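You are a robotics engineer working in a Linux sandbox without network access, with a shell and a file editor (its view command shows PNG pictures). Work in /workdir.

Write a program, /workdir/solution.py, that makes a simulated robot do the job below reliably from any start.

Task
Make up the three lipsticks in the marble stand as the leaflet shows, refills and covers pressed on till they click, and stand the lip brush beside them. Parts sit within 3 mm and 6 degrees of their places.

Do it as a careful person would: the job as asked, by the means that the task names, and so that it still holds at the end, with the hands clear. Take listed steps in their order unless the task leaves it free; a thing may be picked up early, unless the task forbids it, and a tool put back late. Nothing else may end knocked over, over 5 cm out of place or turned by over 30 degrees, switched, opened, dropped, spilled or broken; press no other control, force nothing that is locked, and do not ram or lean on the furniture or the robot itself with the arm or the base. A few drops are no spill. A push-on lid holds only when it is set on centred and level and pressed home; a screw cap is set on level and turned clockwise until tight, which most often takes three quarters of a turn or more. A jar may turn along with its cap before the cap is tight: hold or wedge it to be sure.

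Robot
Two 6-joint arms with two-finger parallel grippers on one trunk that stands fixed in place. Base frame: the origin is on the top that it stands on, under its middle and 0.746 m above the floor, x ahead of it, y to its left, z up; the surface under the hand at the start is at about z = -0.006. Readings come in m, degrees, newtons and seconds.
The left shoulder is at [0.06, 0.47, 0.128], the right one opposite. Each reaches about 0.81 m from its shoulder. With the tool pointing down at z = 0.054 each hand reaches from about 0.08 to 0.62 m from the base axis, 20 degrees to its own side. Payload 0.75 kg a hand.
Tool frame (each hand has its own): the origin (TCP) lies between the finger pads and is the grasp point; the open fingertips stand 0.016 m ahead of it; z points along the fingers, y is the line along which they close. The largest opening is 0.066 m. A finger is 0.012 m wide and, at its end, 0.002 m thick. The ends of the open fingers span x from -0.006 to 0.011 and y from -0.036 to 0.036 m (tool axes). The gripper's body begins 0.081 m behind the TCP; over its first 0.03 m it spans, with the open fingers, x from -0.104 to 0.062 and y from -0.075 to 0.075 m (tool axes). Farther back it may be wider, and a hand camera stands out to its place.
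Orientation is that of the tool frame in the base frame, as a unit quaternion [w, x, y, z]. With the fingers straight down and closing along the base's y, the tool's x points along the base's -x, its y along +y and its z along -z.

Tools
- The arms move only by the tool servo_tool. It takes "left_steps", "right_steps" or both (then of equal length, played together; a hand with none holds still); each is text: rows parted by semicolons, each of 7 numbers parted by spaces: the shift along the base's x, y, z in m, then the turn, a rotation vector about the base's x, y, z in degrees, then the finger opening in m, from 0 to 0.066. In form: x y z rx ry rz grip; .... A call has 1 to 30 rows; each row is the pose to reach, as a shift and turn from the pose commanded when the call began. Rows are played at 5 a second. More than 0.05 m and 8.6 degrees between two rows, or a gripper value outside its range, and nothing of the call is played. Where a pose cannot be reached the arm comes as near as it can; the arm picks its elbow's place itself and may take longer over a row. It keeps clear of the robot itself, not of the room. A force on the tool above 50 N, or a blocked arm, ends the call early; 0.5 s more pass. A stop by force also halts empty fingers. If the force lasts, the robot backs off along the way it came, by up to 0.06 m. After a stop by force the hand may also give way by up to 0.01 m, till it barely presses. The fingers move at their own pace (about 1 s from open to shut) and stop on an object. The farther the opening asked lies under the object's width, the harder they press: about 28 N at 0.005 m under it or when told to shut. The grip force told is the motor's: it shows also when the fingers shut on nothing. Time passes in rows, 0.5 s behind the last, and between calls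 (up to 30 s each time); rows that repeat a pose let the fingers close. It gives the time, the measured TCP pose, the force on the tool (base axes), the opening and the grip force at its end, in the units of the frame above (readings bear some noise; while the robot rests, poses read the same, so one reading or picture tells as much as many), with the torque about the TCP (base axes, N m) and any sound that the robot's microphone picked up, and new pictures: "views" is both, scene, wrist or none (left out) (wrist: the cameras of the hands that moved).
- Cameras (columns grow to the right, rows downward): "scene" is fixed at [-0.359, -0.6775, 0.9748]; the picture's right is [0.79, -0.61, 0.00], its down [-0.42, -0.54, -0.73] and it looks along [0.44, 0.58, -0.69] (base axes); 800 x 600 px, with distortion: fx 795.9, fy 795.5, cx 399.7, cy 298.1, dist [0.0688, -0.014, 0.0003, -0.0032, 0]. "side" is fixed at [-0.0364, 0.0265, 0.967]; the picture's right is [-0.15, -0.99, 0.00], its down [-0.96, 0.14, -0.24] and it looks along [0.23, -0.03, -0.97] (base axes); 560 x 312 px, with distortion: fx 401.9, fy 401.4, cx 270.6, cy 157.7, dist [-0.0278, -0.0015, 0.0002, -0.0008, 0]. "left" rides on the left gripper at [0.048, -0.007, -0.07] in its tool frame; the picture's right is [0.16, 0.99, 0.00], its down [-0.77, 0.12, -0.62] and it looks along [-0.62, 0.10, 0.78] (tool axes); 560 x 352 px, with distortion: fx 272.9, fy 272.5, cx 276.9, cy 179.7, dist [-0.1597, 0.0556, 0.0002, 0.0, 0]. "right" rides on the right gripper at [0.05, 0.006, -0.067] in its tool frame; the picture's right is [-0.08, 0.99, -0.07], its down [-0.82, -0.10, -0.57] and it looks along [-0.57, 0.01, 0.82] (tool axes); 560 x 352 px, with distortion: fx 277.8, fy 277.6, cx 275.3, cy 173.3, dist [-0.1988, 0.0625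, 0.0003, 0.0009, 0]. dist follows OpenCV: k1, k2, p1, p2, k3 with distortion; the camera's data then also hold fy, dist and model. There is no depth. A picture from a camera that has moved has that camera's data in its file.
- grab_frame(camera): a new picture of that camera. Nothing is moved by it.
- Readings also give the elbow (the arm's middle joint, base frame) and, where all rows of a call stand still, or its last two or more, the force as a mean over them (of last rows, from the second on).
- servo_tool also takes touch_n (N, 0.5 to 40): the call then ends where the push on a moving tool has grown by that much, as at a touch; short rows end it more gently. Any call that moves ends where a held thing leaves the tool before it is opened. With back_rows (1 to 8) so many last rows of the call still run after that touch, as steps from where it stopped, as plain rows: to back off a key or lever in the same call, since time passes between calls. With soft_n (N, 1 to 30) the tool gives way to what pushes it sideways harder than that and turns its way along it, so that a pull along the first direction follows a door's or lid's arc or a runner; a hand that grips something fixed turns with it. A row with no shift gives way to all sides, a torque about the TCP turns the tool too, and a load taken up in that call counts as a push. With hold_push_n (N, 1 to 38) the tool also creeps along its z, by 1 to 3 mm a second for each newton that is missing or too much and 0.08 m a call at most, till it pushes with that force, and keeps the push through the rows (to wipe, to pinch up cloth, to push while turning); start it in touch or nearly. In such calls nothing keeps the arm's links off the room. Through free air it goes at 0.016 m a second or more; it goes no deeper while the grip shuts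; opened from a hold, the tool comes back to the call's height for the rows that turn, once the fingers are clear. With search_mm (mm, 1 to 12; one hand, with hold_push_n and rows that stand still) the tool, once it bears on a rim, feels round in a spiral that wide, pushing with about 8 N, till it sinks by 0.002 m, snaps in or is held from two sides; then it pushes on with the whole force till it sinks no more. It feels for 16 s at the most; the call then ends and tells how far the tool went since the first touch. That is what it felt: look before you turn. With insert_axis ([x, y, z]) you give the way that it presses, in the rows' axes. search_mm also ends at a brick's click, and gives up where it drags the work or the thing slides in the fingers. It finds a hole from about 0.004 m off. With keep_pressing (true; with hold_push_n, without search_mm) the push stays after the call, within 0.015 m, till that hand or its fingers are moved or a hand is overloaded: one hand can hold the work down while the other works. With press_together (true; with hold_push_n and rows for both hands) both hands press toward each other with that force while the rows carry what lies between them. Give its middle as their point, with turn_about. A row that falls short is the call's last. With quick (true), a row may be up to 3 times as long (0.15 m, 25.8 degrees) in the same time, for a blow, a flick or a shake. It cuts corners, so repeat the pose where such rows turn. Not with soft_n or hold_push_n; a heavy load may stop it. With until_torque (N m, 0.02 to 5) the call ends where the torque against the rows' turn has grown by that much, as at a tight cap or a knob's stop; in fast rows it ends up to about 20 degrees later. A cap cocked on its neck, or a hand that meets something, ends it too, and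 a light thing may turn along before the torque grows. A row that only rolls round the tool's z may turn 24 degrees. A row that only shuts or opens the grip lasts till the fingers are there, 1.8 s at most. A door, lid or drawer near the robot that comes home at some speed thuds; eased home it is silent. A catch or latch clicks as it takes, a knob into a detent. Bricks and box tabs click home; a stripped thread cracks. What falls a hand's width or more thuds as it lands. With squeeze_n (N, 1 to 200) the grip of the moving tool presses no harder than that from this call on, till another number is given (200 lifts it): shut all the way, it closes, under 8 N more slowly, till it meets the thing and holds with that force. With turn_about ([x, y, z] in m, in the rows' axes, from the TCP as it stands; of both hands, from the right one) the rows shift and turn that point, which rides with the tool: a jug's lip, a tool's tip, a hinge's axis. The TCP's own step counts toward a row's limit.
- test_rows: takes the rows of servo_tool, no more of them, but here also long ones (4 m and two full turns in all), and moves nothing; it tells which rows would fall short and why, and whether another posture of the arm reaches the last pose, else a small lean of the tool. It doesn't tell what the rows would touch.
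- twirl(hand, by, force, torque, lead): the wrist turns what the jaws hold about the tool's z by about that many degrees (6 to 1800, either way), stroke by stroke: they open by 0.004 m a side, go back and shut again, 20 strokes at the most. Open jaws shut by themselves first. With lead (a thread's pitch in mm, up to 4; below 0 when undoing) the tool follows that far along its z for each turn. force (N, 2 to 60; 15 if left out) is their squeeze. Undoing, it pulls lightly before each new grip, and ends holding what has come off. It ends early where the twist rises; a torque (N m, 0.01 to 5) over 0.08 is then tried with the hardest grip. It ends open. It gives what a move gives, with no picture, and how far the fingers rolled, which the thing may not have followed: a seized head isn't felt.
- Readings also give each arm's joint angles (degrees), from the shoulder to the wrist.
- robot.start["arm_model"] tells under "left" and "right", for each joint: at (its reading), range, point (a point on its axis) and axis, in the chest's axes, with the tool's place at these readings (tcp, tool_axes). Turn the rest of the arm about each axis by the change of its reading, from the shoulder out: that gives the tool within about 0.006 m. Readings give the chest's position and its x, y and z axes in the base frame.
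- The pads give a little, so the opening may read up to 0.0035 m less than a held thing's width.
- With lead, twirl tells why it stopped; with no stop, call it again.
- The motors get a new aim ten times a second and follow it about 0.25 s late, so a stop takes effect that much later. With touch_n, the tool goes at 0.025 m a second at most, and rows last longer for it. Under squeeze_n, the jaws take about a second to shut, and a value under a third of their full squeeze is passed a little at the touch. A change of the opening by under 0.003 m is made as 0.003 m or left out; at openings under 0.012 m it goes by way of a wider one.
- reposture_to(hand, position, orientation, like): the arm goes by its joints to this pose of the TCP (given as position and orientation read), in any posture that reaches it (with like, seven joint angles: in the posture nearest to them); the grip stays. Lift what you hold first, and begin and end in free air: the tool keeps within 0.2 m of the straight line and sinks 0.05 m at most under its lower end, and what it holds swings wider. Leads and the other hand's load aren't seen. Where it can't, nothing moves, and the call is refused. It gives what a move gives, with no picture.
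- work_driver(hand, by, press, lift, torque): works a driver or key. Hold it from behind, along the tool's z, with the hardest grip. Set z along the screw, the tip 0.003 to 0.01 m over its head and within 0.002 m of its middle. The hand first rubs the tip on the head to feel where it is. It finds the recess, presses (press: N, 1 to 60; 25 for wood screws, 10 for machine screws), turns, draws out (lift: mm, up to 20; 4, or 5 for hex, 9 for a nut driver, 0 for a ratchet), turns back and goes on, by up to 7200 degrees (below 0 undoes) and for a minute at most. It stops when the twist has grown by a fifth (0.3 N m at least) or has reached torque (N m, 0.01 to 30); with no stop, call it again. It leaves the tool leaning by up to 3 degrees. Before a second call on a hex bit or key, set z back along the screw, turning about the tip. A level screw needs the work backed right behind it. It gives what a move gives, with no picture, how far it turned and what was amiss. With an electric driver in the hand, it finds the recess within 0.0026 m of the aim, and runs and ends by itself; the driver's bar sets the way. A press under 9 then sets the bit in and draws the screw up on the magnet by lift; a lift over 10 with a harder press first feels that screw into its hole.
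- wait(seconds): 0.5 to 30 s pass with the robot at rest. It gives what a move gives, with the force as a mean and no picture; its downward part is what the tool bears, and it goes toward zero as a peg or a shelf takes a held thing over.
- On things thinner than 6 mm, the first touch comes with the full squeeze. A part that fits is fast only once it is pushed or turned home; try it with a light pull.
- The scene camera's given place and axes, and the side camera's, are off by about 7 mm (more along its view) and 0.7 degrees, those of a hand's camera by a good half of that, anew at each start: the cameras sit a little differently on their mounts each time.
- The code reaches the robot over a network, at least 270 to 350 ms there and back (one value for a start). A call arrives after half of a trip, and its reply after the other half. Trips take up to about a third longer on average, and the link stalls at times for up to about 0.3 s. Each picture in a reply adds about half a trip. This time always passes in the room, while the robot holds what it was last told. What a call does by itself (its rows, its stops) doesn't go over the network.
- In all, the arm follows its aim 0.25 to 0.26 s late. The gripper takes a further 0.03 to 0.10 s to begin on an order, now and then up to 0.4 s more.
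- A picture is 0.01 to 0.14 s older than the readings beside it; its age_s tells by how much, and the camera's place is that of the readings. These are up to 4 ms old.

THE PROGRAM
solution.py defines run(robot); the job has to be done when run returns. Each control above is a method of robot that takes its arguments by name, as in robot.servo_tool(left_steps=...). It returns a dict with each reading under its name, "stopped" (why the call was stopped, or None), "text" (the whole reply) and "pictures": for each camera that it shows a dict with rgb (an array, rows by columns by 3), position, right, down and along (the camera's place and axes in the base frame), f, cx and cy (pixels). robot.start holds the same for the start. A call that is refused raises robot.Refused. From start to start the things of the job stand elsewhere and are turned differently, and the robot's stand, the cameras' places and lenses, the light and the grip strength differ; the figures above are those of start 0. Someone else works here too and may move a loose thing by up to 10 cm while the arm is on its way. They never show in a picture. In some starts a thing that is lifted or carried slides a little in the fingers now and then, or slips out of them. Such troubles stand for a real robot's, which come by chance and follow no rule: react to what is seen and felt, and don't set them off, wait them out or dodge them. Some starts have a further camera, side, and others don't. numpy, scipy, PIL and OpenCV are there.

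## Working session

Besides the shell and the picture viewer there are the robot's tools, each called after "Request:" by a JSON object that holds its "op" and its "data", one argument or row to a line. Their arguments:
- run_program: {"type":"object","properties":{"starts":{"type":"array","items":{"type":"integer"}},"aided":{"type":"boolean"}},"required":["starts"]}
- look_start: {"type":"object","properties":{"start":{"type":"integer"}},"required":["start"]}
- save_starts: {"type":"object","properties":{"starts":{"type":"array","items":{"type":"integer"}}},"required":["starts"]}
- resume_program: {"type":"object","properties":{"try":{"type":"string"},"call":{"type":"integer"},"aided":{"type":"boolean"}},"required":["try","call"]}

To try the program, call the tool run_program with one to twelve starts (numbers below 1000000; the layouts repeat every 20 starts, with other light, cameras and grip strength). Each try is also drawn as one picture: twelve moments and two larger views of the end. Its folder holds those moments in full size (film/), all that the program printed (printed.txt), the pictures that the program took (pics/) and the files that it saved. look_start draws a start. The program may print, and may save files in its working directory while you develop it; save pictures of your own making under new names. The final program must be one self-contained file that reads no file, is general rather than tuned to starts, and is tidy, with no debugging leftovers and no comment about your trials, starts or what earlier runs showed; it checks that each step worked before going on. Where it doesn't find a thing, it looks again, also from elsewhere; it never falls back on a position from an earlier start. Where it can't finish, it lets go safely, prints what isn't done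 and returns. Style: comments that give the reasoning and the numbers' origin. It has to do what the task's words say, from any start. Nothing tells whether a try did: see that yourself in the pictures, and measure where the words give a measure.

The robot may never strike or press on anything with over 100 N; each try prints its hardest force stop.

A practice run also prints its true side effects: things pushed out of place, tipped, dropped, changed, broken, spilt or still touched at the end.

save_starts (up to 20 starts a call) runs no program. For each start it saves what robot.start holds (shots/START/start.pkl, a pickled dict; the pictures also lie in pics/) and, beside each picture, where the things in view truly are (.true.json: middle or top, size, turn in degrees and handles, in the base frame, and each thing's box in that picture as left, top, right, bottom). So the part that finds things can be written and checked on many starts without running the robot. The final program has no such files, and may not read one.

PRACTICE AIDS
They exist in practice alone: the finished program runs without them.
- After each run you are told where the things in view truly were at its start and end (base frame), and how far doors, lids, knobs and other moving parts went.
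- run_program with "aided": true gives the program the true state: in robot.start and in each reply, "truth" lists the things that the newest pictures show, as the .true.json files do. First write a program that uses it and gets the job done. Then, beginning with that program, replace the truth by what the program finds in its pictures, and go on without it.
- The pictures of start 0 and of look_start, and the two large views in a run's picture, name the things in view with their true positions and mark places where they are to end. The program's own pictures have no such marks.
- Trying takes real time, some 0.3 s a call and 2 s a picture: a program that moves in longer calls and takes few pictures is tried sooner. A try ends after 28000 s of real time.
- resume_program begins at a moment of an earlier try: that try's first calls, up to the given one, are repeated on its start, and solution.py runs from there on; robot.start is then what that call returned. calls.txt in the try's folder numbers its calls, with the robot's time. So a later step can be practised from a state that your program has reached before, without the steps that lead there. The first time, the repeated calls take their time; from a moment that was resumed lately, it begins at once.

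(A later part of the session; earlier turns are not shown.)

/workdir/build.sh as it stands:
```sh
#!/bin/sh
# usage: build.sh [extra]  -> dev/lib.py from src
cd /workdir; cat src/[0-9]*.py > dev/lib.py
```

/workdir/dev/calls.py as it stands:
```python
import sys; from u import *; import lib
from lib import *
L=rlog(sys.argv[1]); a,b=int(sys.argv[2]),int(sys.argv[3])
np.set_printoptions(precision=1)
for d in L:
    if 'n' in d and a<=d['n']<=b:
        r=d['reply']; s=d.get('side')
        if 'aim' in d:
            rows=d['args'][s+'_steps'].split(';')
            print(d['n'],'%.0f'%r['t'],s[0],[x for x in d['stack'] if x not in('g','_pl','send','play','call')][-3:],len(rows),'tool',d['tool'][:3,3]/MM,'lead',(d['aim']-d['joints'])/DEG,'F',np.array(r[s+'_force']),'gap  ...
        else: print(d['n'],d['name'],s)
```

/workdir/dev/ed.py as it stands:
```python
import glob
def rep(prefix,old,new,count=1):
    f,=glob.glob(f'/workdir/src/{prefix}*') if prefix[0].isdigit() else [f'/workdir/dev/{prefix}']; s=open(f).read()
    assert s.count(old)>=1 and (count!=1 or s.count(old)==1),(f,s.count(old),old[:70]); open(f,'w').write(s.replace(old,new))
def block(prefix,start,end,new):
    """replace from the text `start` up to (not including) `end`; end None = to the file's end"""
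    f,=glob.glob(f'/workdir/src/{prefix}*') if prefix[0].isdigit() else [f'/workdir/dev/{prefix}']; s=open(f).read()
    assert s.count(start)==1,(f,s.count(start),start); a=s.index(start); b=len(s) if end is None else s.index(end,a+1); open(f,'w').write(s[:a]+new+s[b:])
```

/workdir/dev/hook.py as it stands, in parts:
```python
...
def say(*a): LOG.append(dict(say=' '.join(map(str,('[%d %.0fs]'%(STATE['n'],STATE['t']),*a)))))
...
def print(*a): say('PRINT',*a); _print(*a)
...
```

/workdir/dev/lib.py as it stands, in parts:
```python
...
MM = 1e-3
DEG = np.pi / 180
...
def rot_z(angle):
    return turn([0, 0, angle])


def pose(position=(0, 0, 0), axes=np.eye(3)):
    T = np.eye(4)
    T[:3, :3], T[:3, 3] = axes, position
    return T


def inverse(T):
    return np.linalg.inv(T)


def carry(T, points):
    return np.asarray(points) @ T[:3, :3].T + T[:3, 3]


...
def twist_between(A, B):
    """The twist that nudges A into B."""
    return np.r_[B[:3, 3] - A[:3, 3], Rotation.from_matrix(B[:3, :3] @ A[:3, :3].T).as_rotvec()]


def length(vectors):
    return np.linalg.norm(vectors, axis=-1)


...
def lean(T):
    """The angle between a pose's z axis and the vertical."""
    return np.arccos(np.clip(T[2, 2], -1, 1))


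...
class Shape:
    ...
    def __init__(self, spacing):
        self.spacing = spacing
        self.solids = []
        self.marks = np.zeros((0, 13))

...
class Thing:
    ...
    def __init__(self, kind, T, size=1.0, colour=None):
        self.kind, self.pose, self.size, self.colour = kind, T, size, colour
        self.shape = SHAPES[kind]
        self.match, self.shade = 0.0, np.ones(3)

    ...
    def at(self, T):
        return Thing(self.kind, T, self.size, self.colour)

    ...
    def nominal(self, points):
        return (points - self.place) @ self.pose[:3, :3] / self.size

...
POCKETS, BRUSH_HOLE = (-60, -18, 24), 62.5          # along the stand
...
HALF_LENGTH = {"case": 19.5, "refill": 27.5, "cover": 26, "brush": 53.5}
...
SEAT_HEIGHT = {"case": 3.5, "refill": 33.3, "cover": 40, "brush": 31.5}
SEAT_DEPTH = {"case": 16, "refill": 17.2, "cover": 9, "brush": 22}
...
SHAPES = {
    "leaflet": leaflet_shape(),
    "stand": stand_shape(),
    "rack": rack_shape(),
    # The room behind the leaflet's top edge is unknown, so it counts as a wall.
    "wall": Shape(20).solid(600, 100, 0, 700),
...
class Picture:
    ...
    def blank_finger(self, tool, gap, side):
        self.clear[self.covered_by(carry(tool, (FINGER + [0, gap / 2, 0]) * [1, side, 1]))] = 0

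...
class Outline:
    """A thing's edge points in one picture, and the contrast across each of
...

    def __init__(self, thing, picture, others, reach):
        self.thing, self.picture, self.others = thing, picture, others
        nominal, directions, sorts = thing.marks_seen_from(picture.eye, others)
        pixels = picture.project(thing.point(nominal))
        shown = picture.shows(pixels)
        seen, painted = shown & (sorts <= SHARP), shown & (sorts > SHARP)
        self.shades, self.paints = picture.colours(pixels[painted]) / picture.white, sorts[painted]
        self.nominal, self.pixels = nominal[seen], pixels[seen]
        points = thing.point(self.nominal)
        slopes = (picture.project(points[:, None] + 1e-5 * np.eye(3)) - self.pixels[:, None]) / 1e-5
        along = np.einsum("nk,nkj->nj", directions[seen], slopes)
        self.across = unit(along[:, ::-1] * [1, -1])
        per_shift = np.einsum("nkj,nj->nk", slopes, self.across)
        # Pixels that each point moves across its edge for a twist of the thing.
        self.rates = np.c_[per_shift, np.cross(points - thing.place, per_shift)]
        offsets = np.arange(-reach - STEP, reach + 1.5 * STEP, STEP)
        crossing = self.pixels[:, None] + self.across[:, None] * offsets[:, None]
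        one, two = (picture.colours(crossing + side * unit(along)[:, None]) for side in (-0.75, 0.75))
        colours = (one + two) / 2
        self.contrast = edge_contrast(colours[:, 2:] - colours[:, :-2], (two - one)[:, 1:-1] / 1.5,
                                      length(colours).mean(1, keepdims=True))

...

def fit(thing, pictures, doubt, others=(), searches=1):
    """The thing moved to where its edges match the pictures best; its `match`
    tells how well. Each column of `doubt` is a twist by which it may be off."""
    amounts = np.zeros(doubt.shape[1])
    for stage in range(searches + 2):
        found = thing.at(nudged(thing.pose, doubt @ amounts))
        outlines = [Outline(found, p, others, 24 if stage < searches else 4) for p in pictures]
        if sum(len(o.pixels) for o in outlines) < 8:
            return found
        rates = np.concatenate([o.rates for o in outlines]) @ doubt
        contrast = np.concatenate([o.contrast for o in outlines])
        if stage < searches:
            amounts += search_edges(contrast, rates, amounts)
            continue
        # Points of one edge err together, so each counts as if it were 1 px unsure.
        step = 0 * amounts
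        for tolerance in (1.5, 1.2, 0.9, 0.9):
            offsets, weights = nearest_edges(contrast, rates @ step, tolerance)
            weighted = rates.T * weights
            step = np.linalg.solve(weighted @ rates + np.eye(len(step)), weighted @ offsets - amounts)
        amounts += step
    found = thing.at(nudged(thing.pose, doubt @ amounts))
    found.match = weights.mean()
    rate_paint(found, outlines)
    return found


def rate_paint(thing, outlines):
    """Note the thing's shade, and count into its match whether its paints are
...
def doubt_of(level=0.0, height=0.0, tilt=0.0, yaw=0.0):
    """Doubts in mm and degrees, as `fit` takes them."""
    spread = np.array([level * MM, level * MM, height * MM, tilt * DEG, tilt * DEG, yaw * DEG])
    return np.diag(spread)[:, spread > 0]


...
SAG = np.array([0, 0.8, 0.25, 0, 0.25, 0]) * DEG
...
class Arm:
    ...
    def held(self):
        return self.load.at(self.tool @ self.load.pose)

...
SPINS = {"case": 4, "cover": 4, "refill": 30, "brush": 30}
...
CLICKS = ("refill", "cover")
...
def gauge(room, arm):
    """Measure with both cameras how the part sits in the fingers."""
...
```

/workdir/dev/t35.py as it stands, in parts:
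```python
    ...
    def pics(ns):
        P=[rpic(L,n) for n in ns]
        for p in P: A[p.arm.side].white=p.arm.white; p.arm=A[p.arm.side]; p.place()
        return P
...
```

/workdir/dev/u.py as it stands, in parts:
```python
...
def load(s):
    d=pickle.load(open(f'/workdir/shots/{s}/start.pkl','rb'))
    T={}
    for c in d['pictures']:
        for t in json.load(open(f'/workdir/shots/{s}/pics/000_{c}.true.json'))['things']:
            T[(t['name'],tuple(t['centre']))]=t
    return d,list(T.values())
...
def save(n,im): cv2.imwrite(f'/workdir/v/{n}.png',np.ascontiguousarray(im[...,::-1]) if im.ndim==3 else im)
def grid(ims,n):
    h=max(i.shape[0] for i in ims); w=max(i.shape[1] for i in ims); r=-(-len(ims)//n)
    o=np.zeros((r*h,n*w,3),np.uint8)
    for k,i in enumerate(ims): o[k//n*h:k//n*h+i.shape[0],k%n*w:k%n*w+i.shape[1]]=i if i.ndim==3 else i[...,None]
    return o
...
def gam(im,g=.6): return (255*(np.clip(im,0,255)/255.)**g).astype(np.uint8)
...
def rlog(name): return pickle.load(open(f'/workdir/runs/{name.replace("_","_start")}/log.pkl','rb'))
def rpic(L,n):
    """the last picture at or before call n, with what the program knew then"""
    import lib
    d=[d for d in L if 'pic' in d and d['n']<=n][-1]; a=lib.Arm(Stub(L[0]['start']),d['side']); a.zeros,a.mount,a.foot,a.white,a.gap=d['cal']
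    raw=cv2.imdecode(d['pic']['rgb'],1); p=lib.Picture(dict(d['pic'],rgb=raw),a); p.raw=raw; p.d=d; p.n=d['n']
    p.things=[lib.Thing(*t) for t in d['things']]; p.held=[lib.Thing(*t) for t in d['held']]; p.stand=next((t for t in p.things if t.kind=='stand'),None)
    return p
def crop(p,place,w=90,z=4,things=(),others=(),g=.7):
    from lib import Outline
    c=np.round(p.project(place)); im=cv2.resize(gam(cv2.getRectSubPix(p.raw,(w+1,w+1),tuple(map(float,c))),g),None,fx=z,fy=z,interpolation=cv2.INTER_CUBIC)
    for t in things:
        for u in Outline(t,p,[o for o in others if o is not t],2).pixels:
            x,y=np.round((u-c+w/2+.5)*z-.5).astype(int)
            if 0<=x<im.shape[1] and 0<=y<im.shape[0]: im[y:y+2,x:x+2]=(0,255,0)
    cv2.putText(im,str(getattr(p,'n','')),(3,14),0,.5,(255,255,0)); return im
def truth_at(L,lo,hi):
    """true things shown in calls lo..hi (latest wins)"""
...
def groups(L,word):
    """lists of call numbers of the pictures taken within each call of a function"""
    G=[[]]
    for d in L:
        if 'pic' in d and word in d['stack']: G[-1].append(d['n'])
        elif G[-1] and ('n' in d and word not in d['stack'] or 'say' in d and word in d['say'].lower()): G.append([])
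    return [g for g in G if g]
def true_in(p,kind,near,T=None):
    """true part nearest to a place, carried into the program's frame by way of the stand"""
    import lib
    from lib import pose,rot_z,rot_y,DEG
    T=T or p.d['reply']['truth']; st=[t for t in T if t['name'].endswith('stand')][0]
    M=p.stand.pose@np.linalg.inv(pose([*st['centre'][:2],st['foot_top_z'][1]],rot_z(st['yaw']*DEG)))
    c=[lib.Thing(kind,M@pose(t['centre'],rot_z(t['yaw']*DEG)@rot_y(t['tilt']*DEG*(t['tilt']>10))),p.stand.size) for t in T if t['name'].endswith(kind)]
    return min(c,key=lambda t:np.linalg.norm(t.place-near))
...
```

```bash
cd /workdir; sed -n 75,158p src/30_shapes.py; sed -n 1,105p src/40_pictures.py | grep -v '^$' | head -75
```

```text
                self.line(*ends, side, side, paint)
        for share in (0.25, 0.75) if low_radius != high_radius else (0.5,):
            radius, z = low_radius + share * (high_radius - low_radius), low + share * (high - low)
            half = min(share, 1 - share) * (high - low)
            self.solid(radius, radius, z - half, z + half, is_round=True)
        return self


def spokes(count):
    angles = np.arange(count) * 2 * np.pi / count
    return np.c_[np.cos(angles), np.sin(angles), np.zeros(count)]


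class Thing:
    """A shape at a pose. `size` is this set's factor on the nominal measures."""

    def __init__(self, kind, T, size=1.0, colour=None):
        self.kind, self.pose, self.size, self.colour = kind, T, size, colour
        self.shape = SHAPES[kind]
        self.match, self.shade = 0.0, np.ones(3)

    def __str__(self):
        return f"{self.colour} {self.kind}" if self.colour else self.kind

    @property
    def place(self):
        return self.pose[:3, 3]

    @property
    def skin(self):
        return self.point(self.shape.marks[:, :3])

    def at(self, T):
        return Thing(self.kind, T, self.size, self.colour)

    def point(self, nominal):
        return carry(self.pose, np.asarray(nominal) * self.size)

    def nominal(self, points):
        return (points - self.place) @ self.pose[:3, :3] / self.size

    def distance(self, points):
        """How far each point is from the surface; negative inside."""
        local = self.nominal(points)
        nearest = np.inf
        for middle, half, is_round in self.shape.solids:
            beyond = abs(local - middle) - half
            if is_round:
                beyond = np.stack([length(local[..., :2]) - half[0], beyond[..., 2]], -1)
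            nearest = np.minimum(
                nearest, length(np.maximum(beyond, 0)) + np.minimum(beyond.max(-1), 0))
        return nearest * self.size

    def overlaps(self, other):
        return other.distance(np.r_[self.skin, [self.place]]).min() < -4 * MM

    def hides(self, eye, points, swell=-0.4 * MM):
        """Which points it hides from the eye. It is shrunk a little so that it
        does not hide its own marks."""
        start = self.nominal(eye)
        rays = self.nominal(points) - start + 1e-12
        hidden = np.zeros(len(points), bool)
        for middle, half, is_round in self.shape.solids:
            a, b = (middle - half - swell - start) / rays, (middle + half + swell - start) / rays
            enter = np.maximum(np.minimum(a, b).max(1), 0)
            leave = np.minimum(np.maximum(a, b).min(1), 1)
            hit = enter < leave
            if is_round:
                closest = np.clip(-(rays[:, :2] @ start[:2]) / length(rays[:, :2]) ** 2, enter, leave)
                hit &= length(start[:2] + rays[:, :2] * closest[:, None]) < half[0] + swell
            hidden |= hit
        return hidden

    def marks_seen_from(self, eye, others=()):
        """Nominal places, directions in the room and sorts of the marks in sight."""
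        marks = self.shape.marks
        sight, sorts = unit(self.nominal(eye) - marks[:, :3]), marks[:, 12]
        a, b = (sight * marks[:, 6:9]).sum(1), (sight * marks[:, 9:12]).sum(1)
        # Paint seen at a grazing angle is blurred into what lies beside it.
        marks = marks[np.select([sorts == ROUND, sorts == SHARP],
                                [a * b < 0, np.maximum(a, b) > 0], a > 0.3)]
        for thing in (self, *others):
            marks = marks[~thing.hides(eye, self.point(marks[:, :3]))]
        return marks[:, :3], marks[:, 3:6] @ self.pose[:3, :3].T, marks[:, 12].astype(int)
# ---------------------------------------------------------------------------
# Pictures
# ---------------------------------------------------------------------------
class Picture:
    """One picture. That of a hand camera keeps the joint angles it was taken
    at, so that its pose improves with the arm's calibration."""
    def __init__(self, data, arm=None):
        self.rgb = cv2.GaussianBlur(data["rgb"].astype(np.float32), (0, 0), 0.7)
        self.focal = np.array([data["f"], data.get("fy", data["f"])])
        self.centre = np.array([data["cx"], data["cy"]])
        self.distortion = data.get("dist", np.zeros(5))
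        self.camera = told_camera(data)
        self.arm = arm
        self.clear = np.ones(self.rgb.shape[:2], np.uint8)
        if arm:
            self.joints = backward(shifted(self.camera @ inverse(arm.told_mount), -arm.shoulder))
            self.gap = arm.gap
            self.place()
    def place(self):
        """Take the camera's pose from the arm, and blank out the fingers."""
        tool = self.arm.tool_at(self.joints)
        self.camera = tool @ self.arm.mount
        self.clear[:] = 1
        for side in (-1, 1):
            self.blank_finger(tool, self.gap, side)
        return self
    def blank_finger(self, tool, gap, side):
        self.clear[self.covered_by(carry(tool, (FINGER + [0, gap / 2, 0]) * [1, side, 1]))] = 0
    def covered_by(self, points):
        """The pixels within 4 px of the hull of these points, as far as they lie ahead."""
        mask = np.zeros(self.rgb.shape[:2], np.uint8)
        ahead = points[(points - self.eye) @ self.camera[:3, 2] > -15 * MM]
        if len(ahead):
            cv2.fillConvexPoly(mask, cv2.convexHull(self.project(ahead).astype(np.int32)), 1)
        return cv2.dilate(mask, np.ones((9, 9))) > 0
    @property
    def eye(self):
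        return self.camera[:3, 3]
    @property
    def white(self):
        return self.arm.white
    def project(self, points, camera=None):
        local = carry(inverse(self.camera if camera is None else camera), points)
        depth = np.maximum(local[..., 2], MM)
        x, y = local[..., 0] / depth, local[..., 1] / depth
        k1, k2, p1, p2, k3 = self.distortion
        # The lens polynomial holds within the picture only (its corners are at r2 < 3).
        r2 = np.minimum(x * x + y * y, 3)
        gain = 1 + r2 * (k1 + r2 * (k2 + r2 * k3)) + 2 * np.clip(p1 * y + p2 * x, -0.1, 0.1)
        return np.stack([x * gain + p2 * r2, y * gain + p1 * r2], -1) * self.focal + self.centre
    def colours(self, pixels):
        return sample(self.rgb, pixels, cv2.BORDER_REPLICATE)
    def shows(self, pixels):
        return sample(self.clear, pixels, cv2.BORDER_CONSTANT) > 0
def told_camera(data):
    axes = Rotation.from_matrix(np.c_[data["right"], data["down"], data["along"]])
    return pose(data["position"], axes.as_matrix())
def sample(image, pixels, border):
    """The image's values at any array of pixel places."""
    flat = np.clip(pixels, -9, 9999).astype(np.float32).reshape(-1, 2)
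    padded = np.pad(flat, ((0, 512 - len(flat) % 512), (0, 0))).reshape(-1, 512, 2)
    values = cv2.remap(image, padded, None, cv2.INTER_LINEAR, borderMode=border)
    return values.reshape(-1, *image.shape[2:])[:len(flat)].reshape(
        pixels.shape[:-1] + image.shape[2:])
def tint(shades):
    """Red and blue against green, as logarithms: the same in light and in shadow."""
    red, green, blue = np.moveaxis(np.log(shades + 0.04), -1, 0)
    return red - green, blue - green
def ramp(value, zero, one):
    return np.clip((value - zero) / (one - zero), 0, 1)
def whiteness(shades):
    return ramp(np.hypot(*tint(shades)), 0.14, 0.05) * ramp(shades[..., 1], 0.25, 0.4)
def paint_likeness(shades):
    """From 0 to 1 for lacquer, wax, gold and black. Shades are relative to the
    marble. Wood has a little more red than green, and less blue."""
```

```bash
cd /workdir/dev; export OMP_NUM_THREADS=1 OPENBLAS_NUM_THREADS=1; cat > e.py <<'E'
from ed import *
rep('45','''    def __init__(self, thing, picture, others, reach):''','''    def __init__(self, thing, picture, others, reach, pivot=None):''')
rep('45','''        # Pixels that each point moves across its edge for a twist of the thing.
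        self.rates = np.c_[per_shift, np.cross(points - thing.place, per_shift)]''','''        # Pixels that each point moves across its edge for a twist about the pivot.
        self.rates = np.c_[per_shift, np.cross(points - (thing.place if pivot is None else pivot), per_shift)]''')
rep('45','''def fit(thing, pictures, doubt, others=(), searches=1):
    """The thing moved to where its edges match the pictures best; its `match`
    tells how well. Each column of `doubt` is a twist by which it may be off."""''','''def fit(thing, pictures, doubt, others=(), searches=1, riders=()):
    """The thing moved to where its edges match the pictures best; its `match` tells how
    well. Each column of `doubt` is a twist by which it may be off. The edges of
    `riders`, whose poses are in the thing's frame, count as its own."""''')
rep('45','''        outlines = [Outline(found, p, others, 24 if stage < searches else 4) for p in pictures]
''','''        group = [found] + [rider.at(found.pose @ rider.pose) for rider in riders]
        outlines = [Outline(one, picture, [*others, *(t for t in group if t is not one)],
                            24 if stage < searches else 4, found.place)
                    for one in group for picture in pictures]
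''')
rep('45','''    rate_paint(found, outlines)
    return found''','''    rate_paint(found, outlines[:len(pictures)])
    return found''')
E
python e.py; cd ..; ./build.sh; cd dev; cat > gdata.py <<'E'
import sys; from u import *
from lib import *
D=[]
for run in sys.argv[1:]:
    L=rlog(run); pics=[d for d in L if 'pic' in d and 'gauge' in d['stack']]
    for a,b in zip(pics[::2],pics[1::2]):
        p,q=rpic(L,a['n']),rpic(L,b['n']); h=p.held[0]; T=truth_at(L,a['n'],b['n']); st=[t for t in T if 'stand' in t['name']][0]; s=p.stand
        rel=lambda t:(np.array(t['centre'])-[*st['centre'][:2],st['foot_top_z'][1]])@rot_z(st['yaw']*DEG)
        loc=s.nominal(h.place)*s.size; x=min((*POCKETS,BRUSH_HOLE),key=lambda x:abs(x*MM*s.size-loc[0]))*MM*s.size
        th=min((t for t in T if t['name'].endswith(h.kind)),key=lambda t:length(rel(t)-loc)); base=np.array([x,0,0])
        if h.kind in CLICKS: base=min((rel(t) for t in T if t['name'].endswith('case')),key=lambda r:abs(r[0]-x)+abs(r[1]))*[1,1,0]
        for k in (p,q): k.d={'tools':k.d['tools']}; k.rgb=None
        D.append(dict(run=run,n=b['n'],p=p,q=q,x=x,true=rel(th)-base,tilt=th['tilt'],low=loc[2]/s.size/MM<SEAT_HEIGHT[h.kind]+SEAT_DEPTH[h.kind]+10))
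for d in D:
    for k in 'pq':
        for t in d[k].things+d[k].held: t.shape=None
pickle.dump(D,open('/tmp/gauge.pkl','wb')); print(len(D))
E
python gdata.py 012_{0,1,4,6,7,8,9,12,14,17,18}; cat > geval.py <<'E'
import sys,copy; from u import *
from lib import *
from multiprocessing import Pool
D=pickle.load(open('/tmp/gauge.pkl','rb'))
def prep(d):
    p,q=copy.deepcopy(d['p']),copy.deepcopy(d['q'])
    for k in (p,q):
        k.rgb=cv2.GaussianBlur(k.raw.astype(np.float32),(0,0),.7)
        for t in k.things+k.held: t.shape=SHAPES[t.kind]
    s=p.stand; built=[t for t in p.things if t.kind in HALF_LENGTH and abs(s.nominal(t.place)[1])<1e-6]
    seated=[t.at(inverse(s.pose)@t.pose) for t in built]; tool,gap=p.d['tools'][p.arm.side]
    q.blank_finger(tool,gap,np.sign(carry(inverse(tool),q.eye)[1]))
    return p,q,s,built,seated,p.held[0]
def one(a):
    i,v=a; d=D[i]; p,q,s,built,seated,h=prep(d); ms=[]
    for k in (p,q):
        if v==0: seen=fit(s,[k],doubt_of(1.5,1,.3,.7),built+[h])
        elif v==1: seen=fit(s,[k],doubt_of(1.5,1,.3,.7),[h],riders=seated)
        elif v==2: seen=fit(s,[k],doubt_of(2,1.5,.5,1),[h],riders=seated,searches=2)
        elif v==3: seen=fit(s,[k],doubt_of(1.5,.7,.2,.4),[h],riders=seated)
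        ms.append(seen.match); k.camera=s.pose@inverse(seen.pose)@k.camera
    sq=SPINS[h.kind]==4; fx=[s]+built
    seen=fit(h,[p,q],doubt_of(.8,.8,1.2,sq),fx); slid=fit(h,[p,q],doubt_of(3,3,6,3*sq),fx,searches=2)
    if slid.match>seen.match+.03: seen=slid
    return [*((s.nominal(seen.place)*s.size-[d['x'],0,0]-d['true'])/MM),*ms,seen.match,lean(seen.pose)/DEG-d['tilt']]
if __name__=='__main__':
    for v in map(int,sys.argv[1:]):
        I=[i for i,d in enumerate(D) if d['low']]
        R=np.array(Pool(2).map(one,[(i,v) for i in I])); K=np.array([D[i]['p'].held[0].kind for i in I]); np.save('/tmp/g%d.npy'%v,R)
        for k in HALF_LENGTH: r=R[K==k]; print(v,k,len(r),'rms',np.sqrt((r[:,:3]**2).mean(0)).round(2),'match',r[:,3:6].mean(0).round(2),r[:,3:6].min(0).round(2),'>1.5:',(abs(r[:,:2]).max(1)>1.5).sum())
        print([(D[i]['run'][4:],D[i]['n'],*r[:2].round(1).tolist()) for i,r in zip(I,R) if abs(r[:2]).max()>1.7])
E
python geval.py 0 1 2 3
```

```text
269
0 case 36 rms [0.77 0.52 0.66] match [0.67 0.74 0.7 ] [0.57 0.61 0.52] >1.5: 2
0 refill 48 rms [0.87 0.67 0.87] match [0.74 0.76 0.75] [0.56 0.63 0.49] >1.5: 5
0 cover 60 rms [0.84 1.06 0.62] match [0.74 0.75 0.61] [0.   0.61 0.38] >1.5: 12
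0 brush 10 rms [0.8  0.51 0.98] match [0.68 0.75 0.74] [0.   0.7  0.71] >1.5: 1
[('0', 526, 1.0, -2.5), ('0', 534, 1.0, -2.5), ('0', 542, 1.2, -2.8), ('0', 551, 0.6, -3.2), ('0', 804, -0.4, 1.8), ('0', 847, -1.8, 0.4), ('6', 456, 1.8, 0.5), ('6', 553, 2.2, -1.2), ('12', 562, -1.8, 0.8), ('12', 669, -2.2, 0.5), ('14', 334, -2.2, 0.9), ('14', 346, -2.0, 1.0), ('18', 233, -1.7, 0.7), ('18', 241, -1.9, -0.3)]
1 case 36 rms [0.68 0.51 0.6 ] match [0.65 0.71 0.7 ] [0.56 0.61 0.56] >1.5: 2
1 refill 48 rms [0.87 0.7  0.67] match [0.61 0.62 0.76] [0.47 0.53 0.66] >1.5: 8
1 cover 60 rms [0.81 1.01 0.5 ] match [0.61 0.6  0.62] [0.44 0.53 0.39] >1.5: 11
1 brush 10 rms [0.79 0.61 0.89] match [0.74 0.65 0.74] [0.62 0.59 0.71] >1.5: 1
[('0', 516, 0.3, -1.9), ('0', 526, 0.9, -2.0), ('0', 534, 1.0, -2.2), ('0', 542, 1.5, -2.3), ('0', 551, 0.7, -2.6), ('0', 704, 1.1, -2.3), ('0', 735, 0.4, -2.1), ('0', 755, 1.1, -1.9), ('1', 550, -1.8, -0.6), ('4', 431, 1.8, 0.8), ('6', 456, 2.0, 0.5), ('6', 464, 1.9, 1.0), ('6', 553, 1.8, -0.9), ('14', 346, -1.3, 1.8), ('17', 483, -2.2, -1.1), ('17', 520, -2.8, -1.1), ('18', 241, -1.8, -0.4)]
2 case 36 rms [0.78 0.58 0.63] match [0.65 0.71 0.7 ] [0.56 0.61 0.56] >1.5: 3
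2 refill 48 rms [0.86 0.72 0.68] match [0.61 0.62 0.76] [0.49 0.52 0.67] >1.5: 7
2 cover 60 rms [0.82 1.04 0.54] match [0.62 0.6  0.62] [0.45 0.53 0.38] >1.5: 9
2 brush 10 rms [0.76 0.63 0.87] match [0.75 0.65 0.73] [0.61 0.6  0.71] >1.5: 1
[('0', 534, 1.5, -2.8), ('0', 542, 1.6, -2.5), ('0', 551, 0.9, -2.7), ('0', 704, 1.1, -2.2), ('0', 735, 0.4, -2.1), ('0', 755, 1.2, -2.0), ('6', 456, 2.2, 0.4), ('6', 464, 1.7, 1.0), ('6', 553, 1.8, -0.9), ('7', 198, 2.0, 0.1), ('14', 375, -0.8, 1.8), ('17', 483, -2.0, -1.0), ('17', 520, -2.6, -1.1), ('18', 233, -1.7, 0.6), ('18', 241, -1.9, -0.3)]
3 case 36 rms [0.72 0.51 0.56] match [0.65 0.71 0.7 ] [0.55 0.61 0.55] >1.5: 2
3 refill 48 rms [0.84 0.63 0.67] match [0.61 0.62 0.76] [0.49 0.52 0.66] >1.5: 8
3 cover 60 rms [0.81 0.98 0.47] match [0.61 0.59 0.62] [0.43 0.53 0.39] >1.5: 11
3 brush 10 rms [0.77 0.6  0.89] match [0.73 0.65 0.74] [0.61 0.6  0.71] >1.5: 1
[('0', 516, 0.2, -1.8), ('0', 526, 0.7, -1.9), ('0', 534, 0.9, -2.1), ('0', 542, 1.1, -2.0), ('0', 551, 0.5, -2.5), ('0', 704, 1.1, -2.3), ('0', 735, 0.3, -1.8), ('0', 755, 1.1, -1.8), ('1', 550, -1.8, -0.7), ('6', 456, 1.9, 0.5), ('7', 198, 1.9, 0.2), ('12', 669, -2.0, 0.0), ('17', 483, -2.2, -1.2), ('17', 520, -2.5, -0.7)]
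```

```bash
cd /workdir/dev; cat > gshow.py <<'E'
from geval import *
ims=[]
for a in sys.argv[1:]:
    r,n=a.split(':'); d=[d for d in D if d['run'][4:]==r and d['n']==int(n)][0]; p,q,s,built,seated,h=prep(d)
    for k in (p,q):
        seen=fit(s,[k],doubt_of(1.5,1,.3,.7),[h],riders=seated); print(a,(twist_between(s.pose,seen.pose)/np.repeat([MM,DEG],3)).round(1)); k.camera=s.pose@inverse(seen.pose)@k.camera
    sq=SPINS[h.kind]==4; fx=[s]+built; seen=fit(h,[p,q],doubt_of(.8,.8,1.2,sq),fx)
    for k in (p,q):
        c=h.place+[0,0,-.035]; w=int(.11*k.focal[0]/length(c-k.eye)); ims.append(crop(k,c,w,560/(w+1),[seen]+fx,[seen]+fx,g=.6))
save('a',grid(ims,2))
E
python gshow.py 0:542 17:520
```

```text
0:542 [-0.5  0.1  1.3  0.2 -0.2  0.8]
0:542 [-0.1 -0.5 -1.2 -0.2 -0.2  0.6]
17:520 [ 0.3 -0.  -0.  -0.1  0.1  0.5]
17:520 [-1.1 -0.2 -0.5 -0.3 -0.3  0.3]
```

View /workdir/v/a.png

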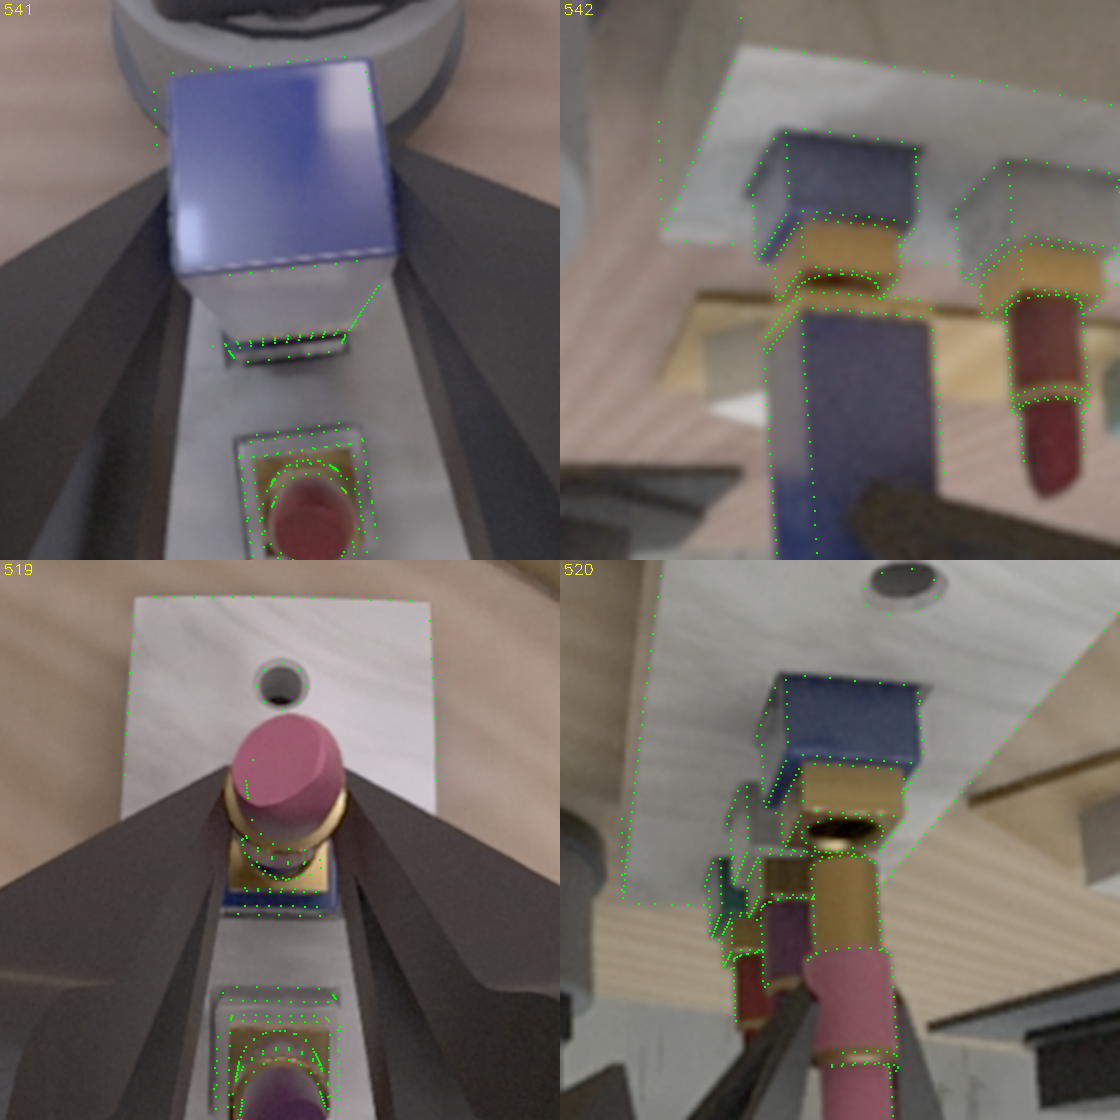

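```bash
cd /workdir/dev; python - <<'E'
import re,numpy as np,glob
from collections import Counter
C=Counter(); ex=[]
for f in sorted(glob.glob('../runs/012_*/say.txt')):
    g=False
    for l in open(f):
        if 'PLAN' in l: kind=l.split()[4]
        if 'gauge' in l: g=True
        if ' sink ' in l and g:
            g=False; s=re.findall(r'(P?)\[([-\d.]+) ([-\d.]+) ([-\d.]+)\]F(-?\d+)',l); z=np.array([float(x[3]) for x in s]); d=-np.diff(z)
            pat=''.join('.' if x>=1 else 's' for x in d)
            if 'True' in l and 's.' in pat: ex.append(f[16:-8]+kind+' '+' '.join('%s%s,%s,%sF%s'%x for x in s[:8]))
            C[kind,'True' in l,'s.' in pat]+=1
print(C); print('\n'.join(ex))
E
cd ..; awk -F'[][ ]' '$2>=556 && $2<=605' runs/012_start4/say.txt | cut -c1-230;  awk -F'[][ ]' '$2>=660 && $2<=760' runs/012_start4/say.txt | cut -c1-150; cd dev; python calls.py 012_7 356 357
```

```text
Counter({('refill', True, False): 30, ('cover', False, False): 30, ('cover', True, False): 25, ('case', True, False): 23, ('refill', False, False): 11, ('case', True, True): 10, ('brush', True, False): 9, ('refill', True, True): 6, ('cover', True, True): 6, ('case', False, False): 3, ('brush', True, True): 1, ('refill', False, True): 1, ('cover', False, True): 1})
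t0case -0.5,-0.2,19.0F1 -0.5,-0.8,15.2F3 0.6,-1.1,14.8F6 0.2,-0.7,14.4F6 P-1.2,2.9,6.3F2 -0.0,1.9,1.3F2
t0refill 0.0,0.5,20.1F-0 0.1,-0.1,16.7F2 0.9,-1.3,16.1F5 0.3,0.3,11.0F0 0.8,-0.6,7.4F1 0.7,-1.1,5.0F2 0.7,-0.7,1.8F7 0.7,-0.8,1.8F6
t1case 0.4,0.1,19.3F-3 0.9,-0.8,16.9F1 0.3,-1.0,16.4F3 -0.3,-0.1,14.3F1 -0.9,-0.9,12.3F2 -0.5,-0.6,9.2F1 -0.8,0.1,7.0F2 -0.3,-1.0,4.8F0
t12case -0.1,-2.0,22.3F-1 0.4,-1.7,18.7F1 0.3,-1.0,16.2F1 -0.2,-1.2,14.1F0 -0.2,-1.2,13.9F0 -0.0,-0.8,10.9F0 -0.5,-1.7,7.9F0 -0.1,-1.2,5.5F1
t12refill 0.3,-0.1,20.9F0 -0.1,-1.6,17.0F3 0.3,-2.4,17.4F4 0.7,-1.3,16.6F0 P1.2,0.8,6.0F2 0.1,-1.2,4.5F2 0.0,-0.9,2.0F4 0.1,-1.5,1.8F8
t12cover 0.5,1.0,11.9F1 0.7,0.3,9.2F4 0.3,1.6,8.9F7 0.1,0.3,4.4F1 -0.0,1.2,2.9F6 0.2,1.2,2.5F5
t12brush 0.4,-0.1,28.2F-0 -1.1,-0.0,22.8F-0 -0.6,-0.3,17.1F1 -0.3,0.5,16.3F1 -0.6,0.9,12.5F2 -1.0,0.0,6.4F2 -0.5,1.6,5.8F4 -0.8,0.9,3.1F0
t14case -0.0,-0.7,18.4F-1 0.7,0.1,15.4F0 -0.1,-0.4,13.5F2 -0.5,-0.3,11.6F2 0.3,-2.1,10.4F2 0.2,-0.8,8.3F1 -0.2,-1.0,6.0F2 0.6,-1.6,5.5F0
t14case 0.5,0.8,17.6F-1 1.1,-2.2,16.0F1 0.2,-0.3,12.9F-1 0.5,-0.1,9.3F1 0.7,-0.8,7.0F1 0.4,-1.0,5.3F1 0.4,-0.9,5.2F0 0.4,-0.4,4.2F-1
t17refill -0.2,0.2,21.8F-1 -0.8,0.8,18.2F1 -0.1,-1.5,17.2F4 -0.4,-1.2,16.5F5 -0.8,0.9,11.5F1 -0.8,1.3,6.0F1 -0.6,0.6,1.5F2
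t17cover 0.3,0.7,12.7F-1 -0.0,0.3,9.5F5 -0.8,1.6,8.6F8 -0.4,0.5,4.2F1 -0.8,0.4,1.5F4
t18case 0.2,0.9,18.9F-2 -0.2,-0.1,14.5F0 -0.4,-2.0,13.7F9 -0.4,-0.9,10.0F2 -0.7,-0.5,6.6F1 0.2,-0.4,2.4F2 0.5,-0.3,0.4F7
t18refill 0.3,0.4,20.1F-1 -0.1,0.7,15.6F2 0.2,1.7,14.2F7 -0.8,0.3,11.1F1 -0.3,1.9,9.7F0 -0.6,-0.4,8.3F-0 -0.2,0.8,7.0F-0 -0.6,0.9,6.1F-0
t18cover -0.2,0.7,11.2F-2 0.2,-0.7,7.6F2 0.9,0.5,5.7F1 0.8,0.4,4.3F1 1.1,0.8,4.2F0 1.1,0.8,4.2F0 P0.7,0.1,1.0F11
t18cover 0.9,-0.1,12.1F0 1.4,0.3,9.0F2 -0.7,-0.7,6.4F1 0.2,-1.3,4.6F2 0.3,-0.6,4.0F2 0.3,-0.7,3.2F1 P0.2,-0.2,1.1F13
t4cover 0.0,-3.8,18.6F37 0.1,-3.4,18.4F36 0.4,-3.3,18.0F37 P0.9,-0.9,7.3F34 1.6,-2.0,6.8F37 1.8,-2.0,6.7F38 P1.4,8.3,-19.8F21
t6case -0.1,-0.4,18.7F2 -0.3,-0.9,14.8F2 0.4,-1.6,14.5F13 0.5,-1.2,14.2F7 P-0.5,1.5,7.3F2 0.1,0.2,3.0F1 0.4,-0.4,0.5F6
t6refill 0.1,0.6,19.4F-1 0.3,-0.4,15.5F2 0.5,-1.5,14.9F12 0.7,-1.9,15.0F10 P-0.4,2.6,6.5F1 -0.4,0.3,2.4F1 0.0,-1.2,1.9F5
t7refill -0.6,0.1,19.5F-3 -0.1,-1.7,16.9F5 0.2,-1.8,16.4F8 -0.1,-0.3,13.0F2 0.5,-0.4,8.9F2 0.4,0.3,5.0F1 1.2,-0.5,1.8F2 1.2,-0.8,0.2F5
t8case -0.4,-0.2,18.2F-2 -0.0,-1.2,15.0F3 0.1,-0.6,12.2F2 -0.0,0.0,7.9F-1 -0.1,-0.1,5.2F2 0.3,-0.9,5.1F2 0.1,-0.8,2.6F1 0.2,-0.8,1.2F3
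t8cover 0.6,-0.3,11.0F-2 0.6,0.4,8.6F4 -0.2,-0.1,4.2F0 -0.4,0.5,3.8F-0 -0.3,0.2,3.5F1 P-0.1,0.2,1.6F10 -0.2,0.2,2.1F1
t9case -0.7,0.2,19.0F-1 -0.8,-0.3,15.2F1 -0.6,-1.8,15.2F7 -0.4,-0.7,14.2F4 P-1.3,3.6,4.2F1 -0.6,-0.2,0.4F8
t9case -0.3,1.0,18.8F-2 1.1,-1.5,18.3F2 0.1,-0.6,17.0F1 0.3,-0.9,14.6F2 0.2,-0.1,9.8F-0 0.5,-1.3,9.1F2 0.9,-1.5,4.6F1 0.8,-1.4,3.6F11
[556 1272s]  sliptest [0.0 1.4 -0.1]F-1 P[-0.1 1.7 -0.6]F27 P[-0.1 2.1 -0.6]F33 P[-0.1 3.0 -1.1]F35 P[0.0 2.7 -2.9]F37 P[0.0 2.4 -2.6]F2
[562 1279s]  DONE True true [-59.7 0.7 40.4] y-2 t0 stand [0.4 0.5 0.3]
[564 1289s] PLAN white cover MOVE left c2.0 lean 0 0 w23
[570 1308s]  look 0.76 [-0.3 -0.3 0.0 0.0 0.0 -0.1]
[577 1324s]  gap 21.9 of 23.1
[596 1365s] inspect white cover [200.8 199.7 12.1] 0.57 [0.4 0.5 1.0] lean 90 (0.00 -0.02 0.78)
[596 1365s] PLAN white cover direct left c4.0 lean 40 50 w23
[600 1378s]  look 0.64 [0.1 -0.3 0.0 0.0 0.0 0.0]
[663 1508s]  gauge 0.41 [-0.3 2.5 0.9 5.9 0.5 -0.9] rel [26.0 0.9 109.6] t6 true [25.1 -0.1 108.8] y0 t1
[676 1530s]  gauge 0.53 [1.1 1.1 0.3 0.9 -0.2 1.7] rel [21.2 -2.6 67.9] t1 true [19.6 -3.1 67.4] y2 t2
[686 1548s]  sink True [0.0 -3.8 18.6]F37 [0.1 -3.4 18.4]F36 [0.4 -3.3 18.0]F37 P[0.9 -0.9 7.3]F34 [1.6 -2.0 6.8]F37 [1.8 -2.0 6.7]F38 P[1.4 8.3 -19.8
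[686 1548s]  sink False [1.4 8.3 -19.8]F21
[692 1556s]  DONE True true [23.0 -0.3 41.5] y-1 t0 stand [-1.8 5.0 2.3]
[692 1556s] PRINT Trying again: the navy cover is not home.
[740 1674s] SURVEY stand 0.60 leaf 0.67 rack 0.59 br 0.81 co 0.67
[748 1702s] inspect cover [159.1 60.9 64.6] 0.65 [0.0 -0.0 0.2] lean 0 (0.00 0.27 0.22)
[748 1702s] PLAN navy cover direct left c1.3 lean 0 -0 w23
[753 1719s]  look 0.64 [-0.1 0.5 0.0 0.0 0.0 1.3]
[758 1730s]  gap 21.9 of 23.1
356 823 l ['look_around', 'look', 'follow'] 20 tool [195.9  65.  188.2] lead [ 0.5 -1.3  0.7 -1.3 -0.3  1.1] F [ 2.1 -2.8  0.5] gap 65.9   
357 826 l ['look_around', 'look', 'follow'] 7 tool [215.1 163.7 147.1] lead [-0.   0.1  0.2 -4.  -1.   3.4] F [ 1.8 -2.4  0.9] gap 65.9   
```

```bash
cd /workdir/dev; export OMP_NUM_THREADS=1 OPENBLAS_NUM_THREADS=1; sed -i 's/c=h.place+\[0,0,-.035\]; w=int(.11\*/c=h.place+[0,0,-.015]; w=int(.12*/; s/560\/(w+1)/330\/(w+1)/; s/grid(ims,2)/grid(ims,4)/; s/print(a,.*round(1)); k.camera/k.camera/' gshow.py; python gshow.py 0:504 4:663 1:772 1:831; python - <<'E'
from geval import *
for d in D:
    s=d['p'].stand; h=d['p'].held[0]; e=(s.nominal(h.place)*s.size-[d['x'],0,0]-d['true'])/MM
    if length(e)>3.5: print(d['run'],d['n'],h.kind,e.round(1),d['tilt'],end=' | ')
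B=[]
for r in (0,1,6,7,8,9,12,14,17,18):
    L=rlog('012_%d'%r)
    for d in L:
        if 'aim' in d and 'relax' in d['stack'] and 'let_go' in d['stack']: B.append((d['aim']-d['joints']+SAG)/DEG)
print(); print(np.percentile(B,[0,2,50,98,100],axis=0).round(2))
E
```

```text
012_9 199 case [ 0.3 -0.3  5.9] 0 | 012_14 328 refill [-0.3 -2.8 -2.3] 1 | 012_14 609 cover [-2.8  3.8  0.2] 0 | 
[[-0.56 -0.79 -0.82 -1.71 -1.31 -1.31]
 [-0.26 -0.66 -0.43 -0.62 -0.59 -0.39]
 [ 0.01 -0.17 -0.02  0.    0.04 -0.  ]
 [ 0.2   0.26  0.51  0.43  0.45  0.9 ]
 [ 0.37  1.32  1.14  0.97  0.61  1.04]]
```

View /workdir/v/a.png

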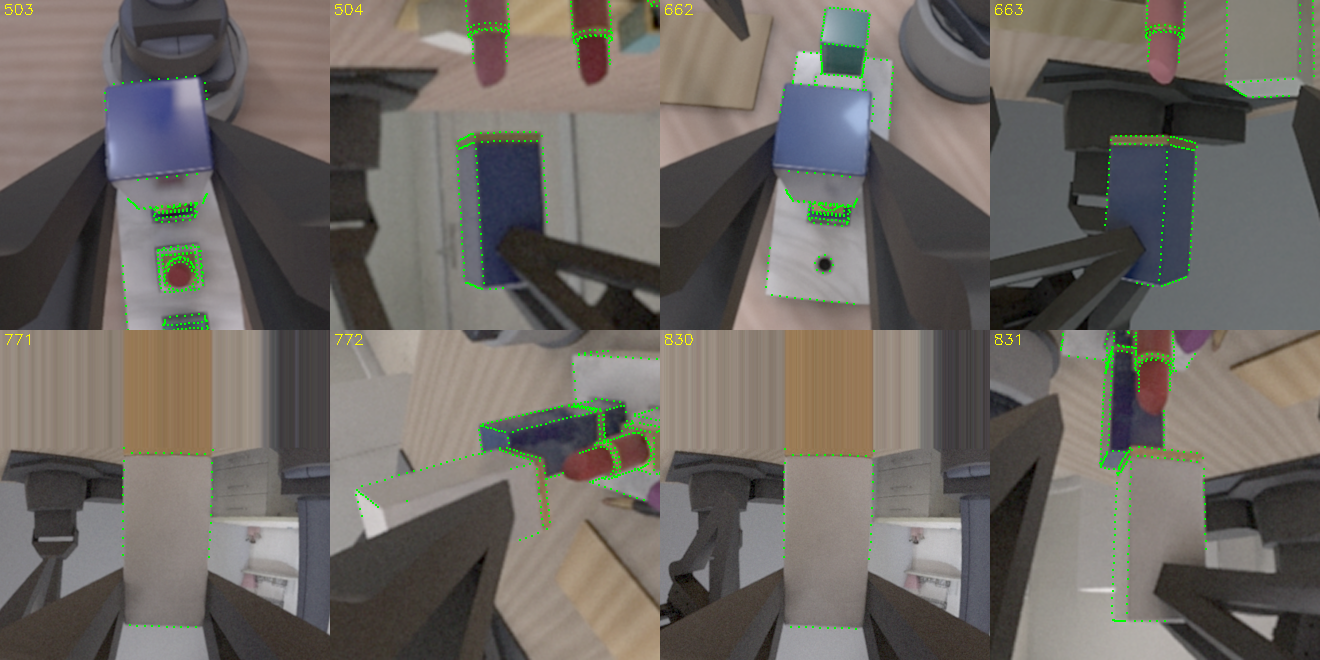

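```bash
cd /workdir/dev; python calls.py 012_1 408 415; python - <<'E'
from u import *
from lib import *
L=rlog('012_1')
for lo,hi in((380,407),(414,470)):
    print([(t['name'][-6:],t['centre'],t['yaw'],t['tilt']) for t in truth_at(L,lo,hi) if t['name'].endswith(('refill','rack'))])
p=rpic(L,407); t=true_in(p,'refill',np.array([.3,.056,0])); q=rpic(L,325); r=min(q.things,key=lambda t:length(t.place-[.222,.198,0])); g=[rpic(L,n) for n in groups(L,'inspect')[-1]]
ins=[rpic(L,d['n']) for d in L if 'pic' in d and 311<d['n']<=320]
save('a',np.hstack([gam(p.raw,.7),grid([crop(k,r.place,120,176/121,[r]) for k in ins+[q]],2)]))
print(r.pose[:3,2],true_in(q,'refill',r.place).pose[:3,2:].T,r.place)
E
cd ..; awk -F'[][ ]' '$2>=414 && $2<=520' runs/012_start1/say.txt | cut -c1-130
```

```text
408 1020 l ['pick_up', 'settle', 'creep'] 6 tool [298.2  72.3  38.9] lead [ 0.  -0.1 -0.1  0.5 -0.3 -0.5] F [-0.6 -0.1  1.2] gap 18.0   
409 1022 l ['pick_up', 'settle', 'creep'] 8 tool [302.1  66.8  27. ] lead [ 0.1  1.   0.6 -0.2 -0.4 -0.7] F [-3.1  4.6 17.4] gap 19.2   
410 1024 l ['pick_up', 'settle', 'creep'] 6 tool [302.3  66.   26.6] lead [ 0.1  1.2  0.9 -0.9 -0.2 -0.2] F [-0.9  2.8 19.1] gap 19.8   
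411 1026 l ['pick_up', 'settle', 'creep'] 6 tool [302.1  65.8  26.5] lead [ 0.   1.5  1.1 -0.9  0.4 -0.6] F [-1.1  0.3 21.1] gap 20.1   
412 1028 l ['pick_up', 'settle', 'creep'] 6 tool [302.   65.8  26.4] lead [ 0.1  1.8  1.3 -1.2  0.6 -0.7] F [-0.2  0.2 22.3] gap 20.5   
413 1030 l ['install', 'pick_up', 'set_fingers'] 2 tool [302.5  68.6  24.1] lead [-0.2  1.7  1.1 -0.8  0.4 -0.6] F [-0.3 -0.9 21.3] gap 0.0 thud  
414 1031 l ['back_off', 'relax', 'press'] 3 tool [302.4  68.6  24.4] lead [ 0.   0.4  0.6 -0.4  0.2 -0.4] F [ 1.2 -2.1 14.1] gap 0.0   
415 1033 l ['do_step', 'back_off', 'set_fingers'] 2 tool [304.3  69.4  26.2] lead [-0.2  0.6  0.6 -0.4  0.2 -0.2] F [ 1.5 -1.7 14.4] gap 6.5   
[('refill', [0.225, 0.197, 0.008], -45.0, 90), ('refill', [0.382, -0.05, 0.002], 70.0, 90), ('refill', [0.307, 0.056, 0.002], 91.0, 90), ('l rack', [0.338, 0.018, 0.005], -96.0, 0)]
[('refill', [0.225, 0.197, 0.008], -45.0, 90), ('refill', [0.399, -0.043, 0.002], 62.0, 90), ('refill', [0.306, 0.056, 0.002], 177.0, 90), ('l rack', [0.344, 0.013, 0.005], -97.0, 0)]
[ 0.7101  0.7041 -0.    ] [[ 0.7064 -0.7078  0.    ]
 [ 0.2214  0.1983  0.0072]] [0.223  0.1982 0.0048]
[462 1142s] SURVEY stand 0.75 leaf 0.69 rack 0.73 re 0.69 re 0.69 co 0.67 re 0.67 br 0.66 co 0.62 co 0.54
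[470 1174s] inspect refill [221.5 198.2 7.4] 0.69 [1.1 -0.1 1.0] lean 90 (0.57 0.10 0.45)
[482 1209s] inspect refill [395.5 -43.0 2.0] 0.76 [-0.5 0.1 -0.3] lean 90 (0.81 -0.03 0.21)
[494 1244s] inspect refill [303.0 57.1 2.0] 0.70 [0.0 -0.0 0.3] lean 90 (0.31 0.22 0.26)
[494 1244s] PLAN red refill MOVE right c1.7 lean 0 1 w16
[501 1271s]  look 0.72 [-0.6 0.2 0.0 -0.0 -0.0 -0.4]
[510 1288s]  gap 14.6 of 16.1
```

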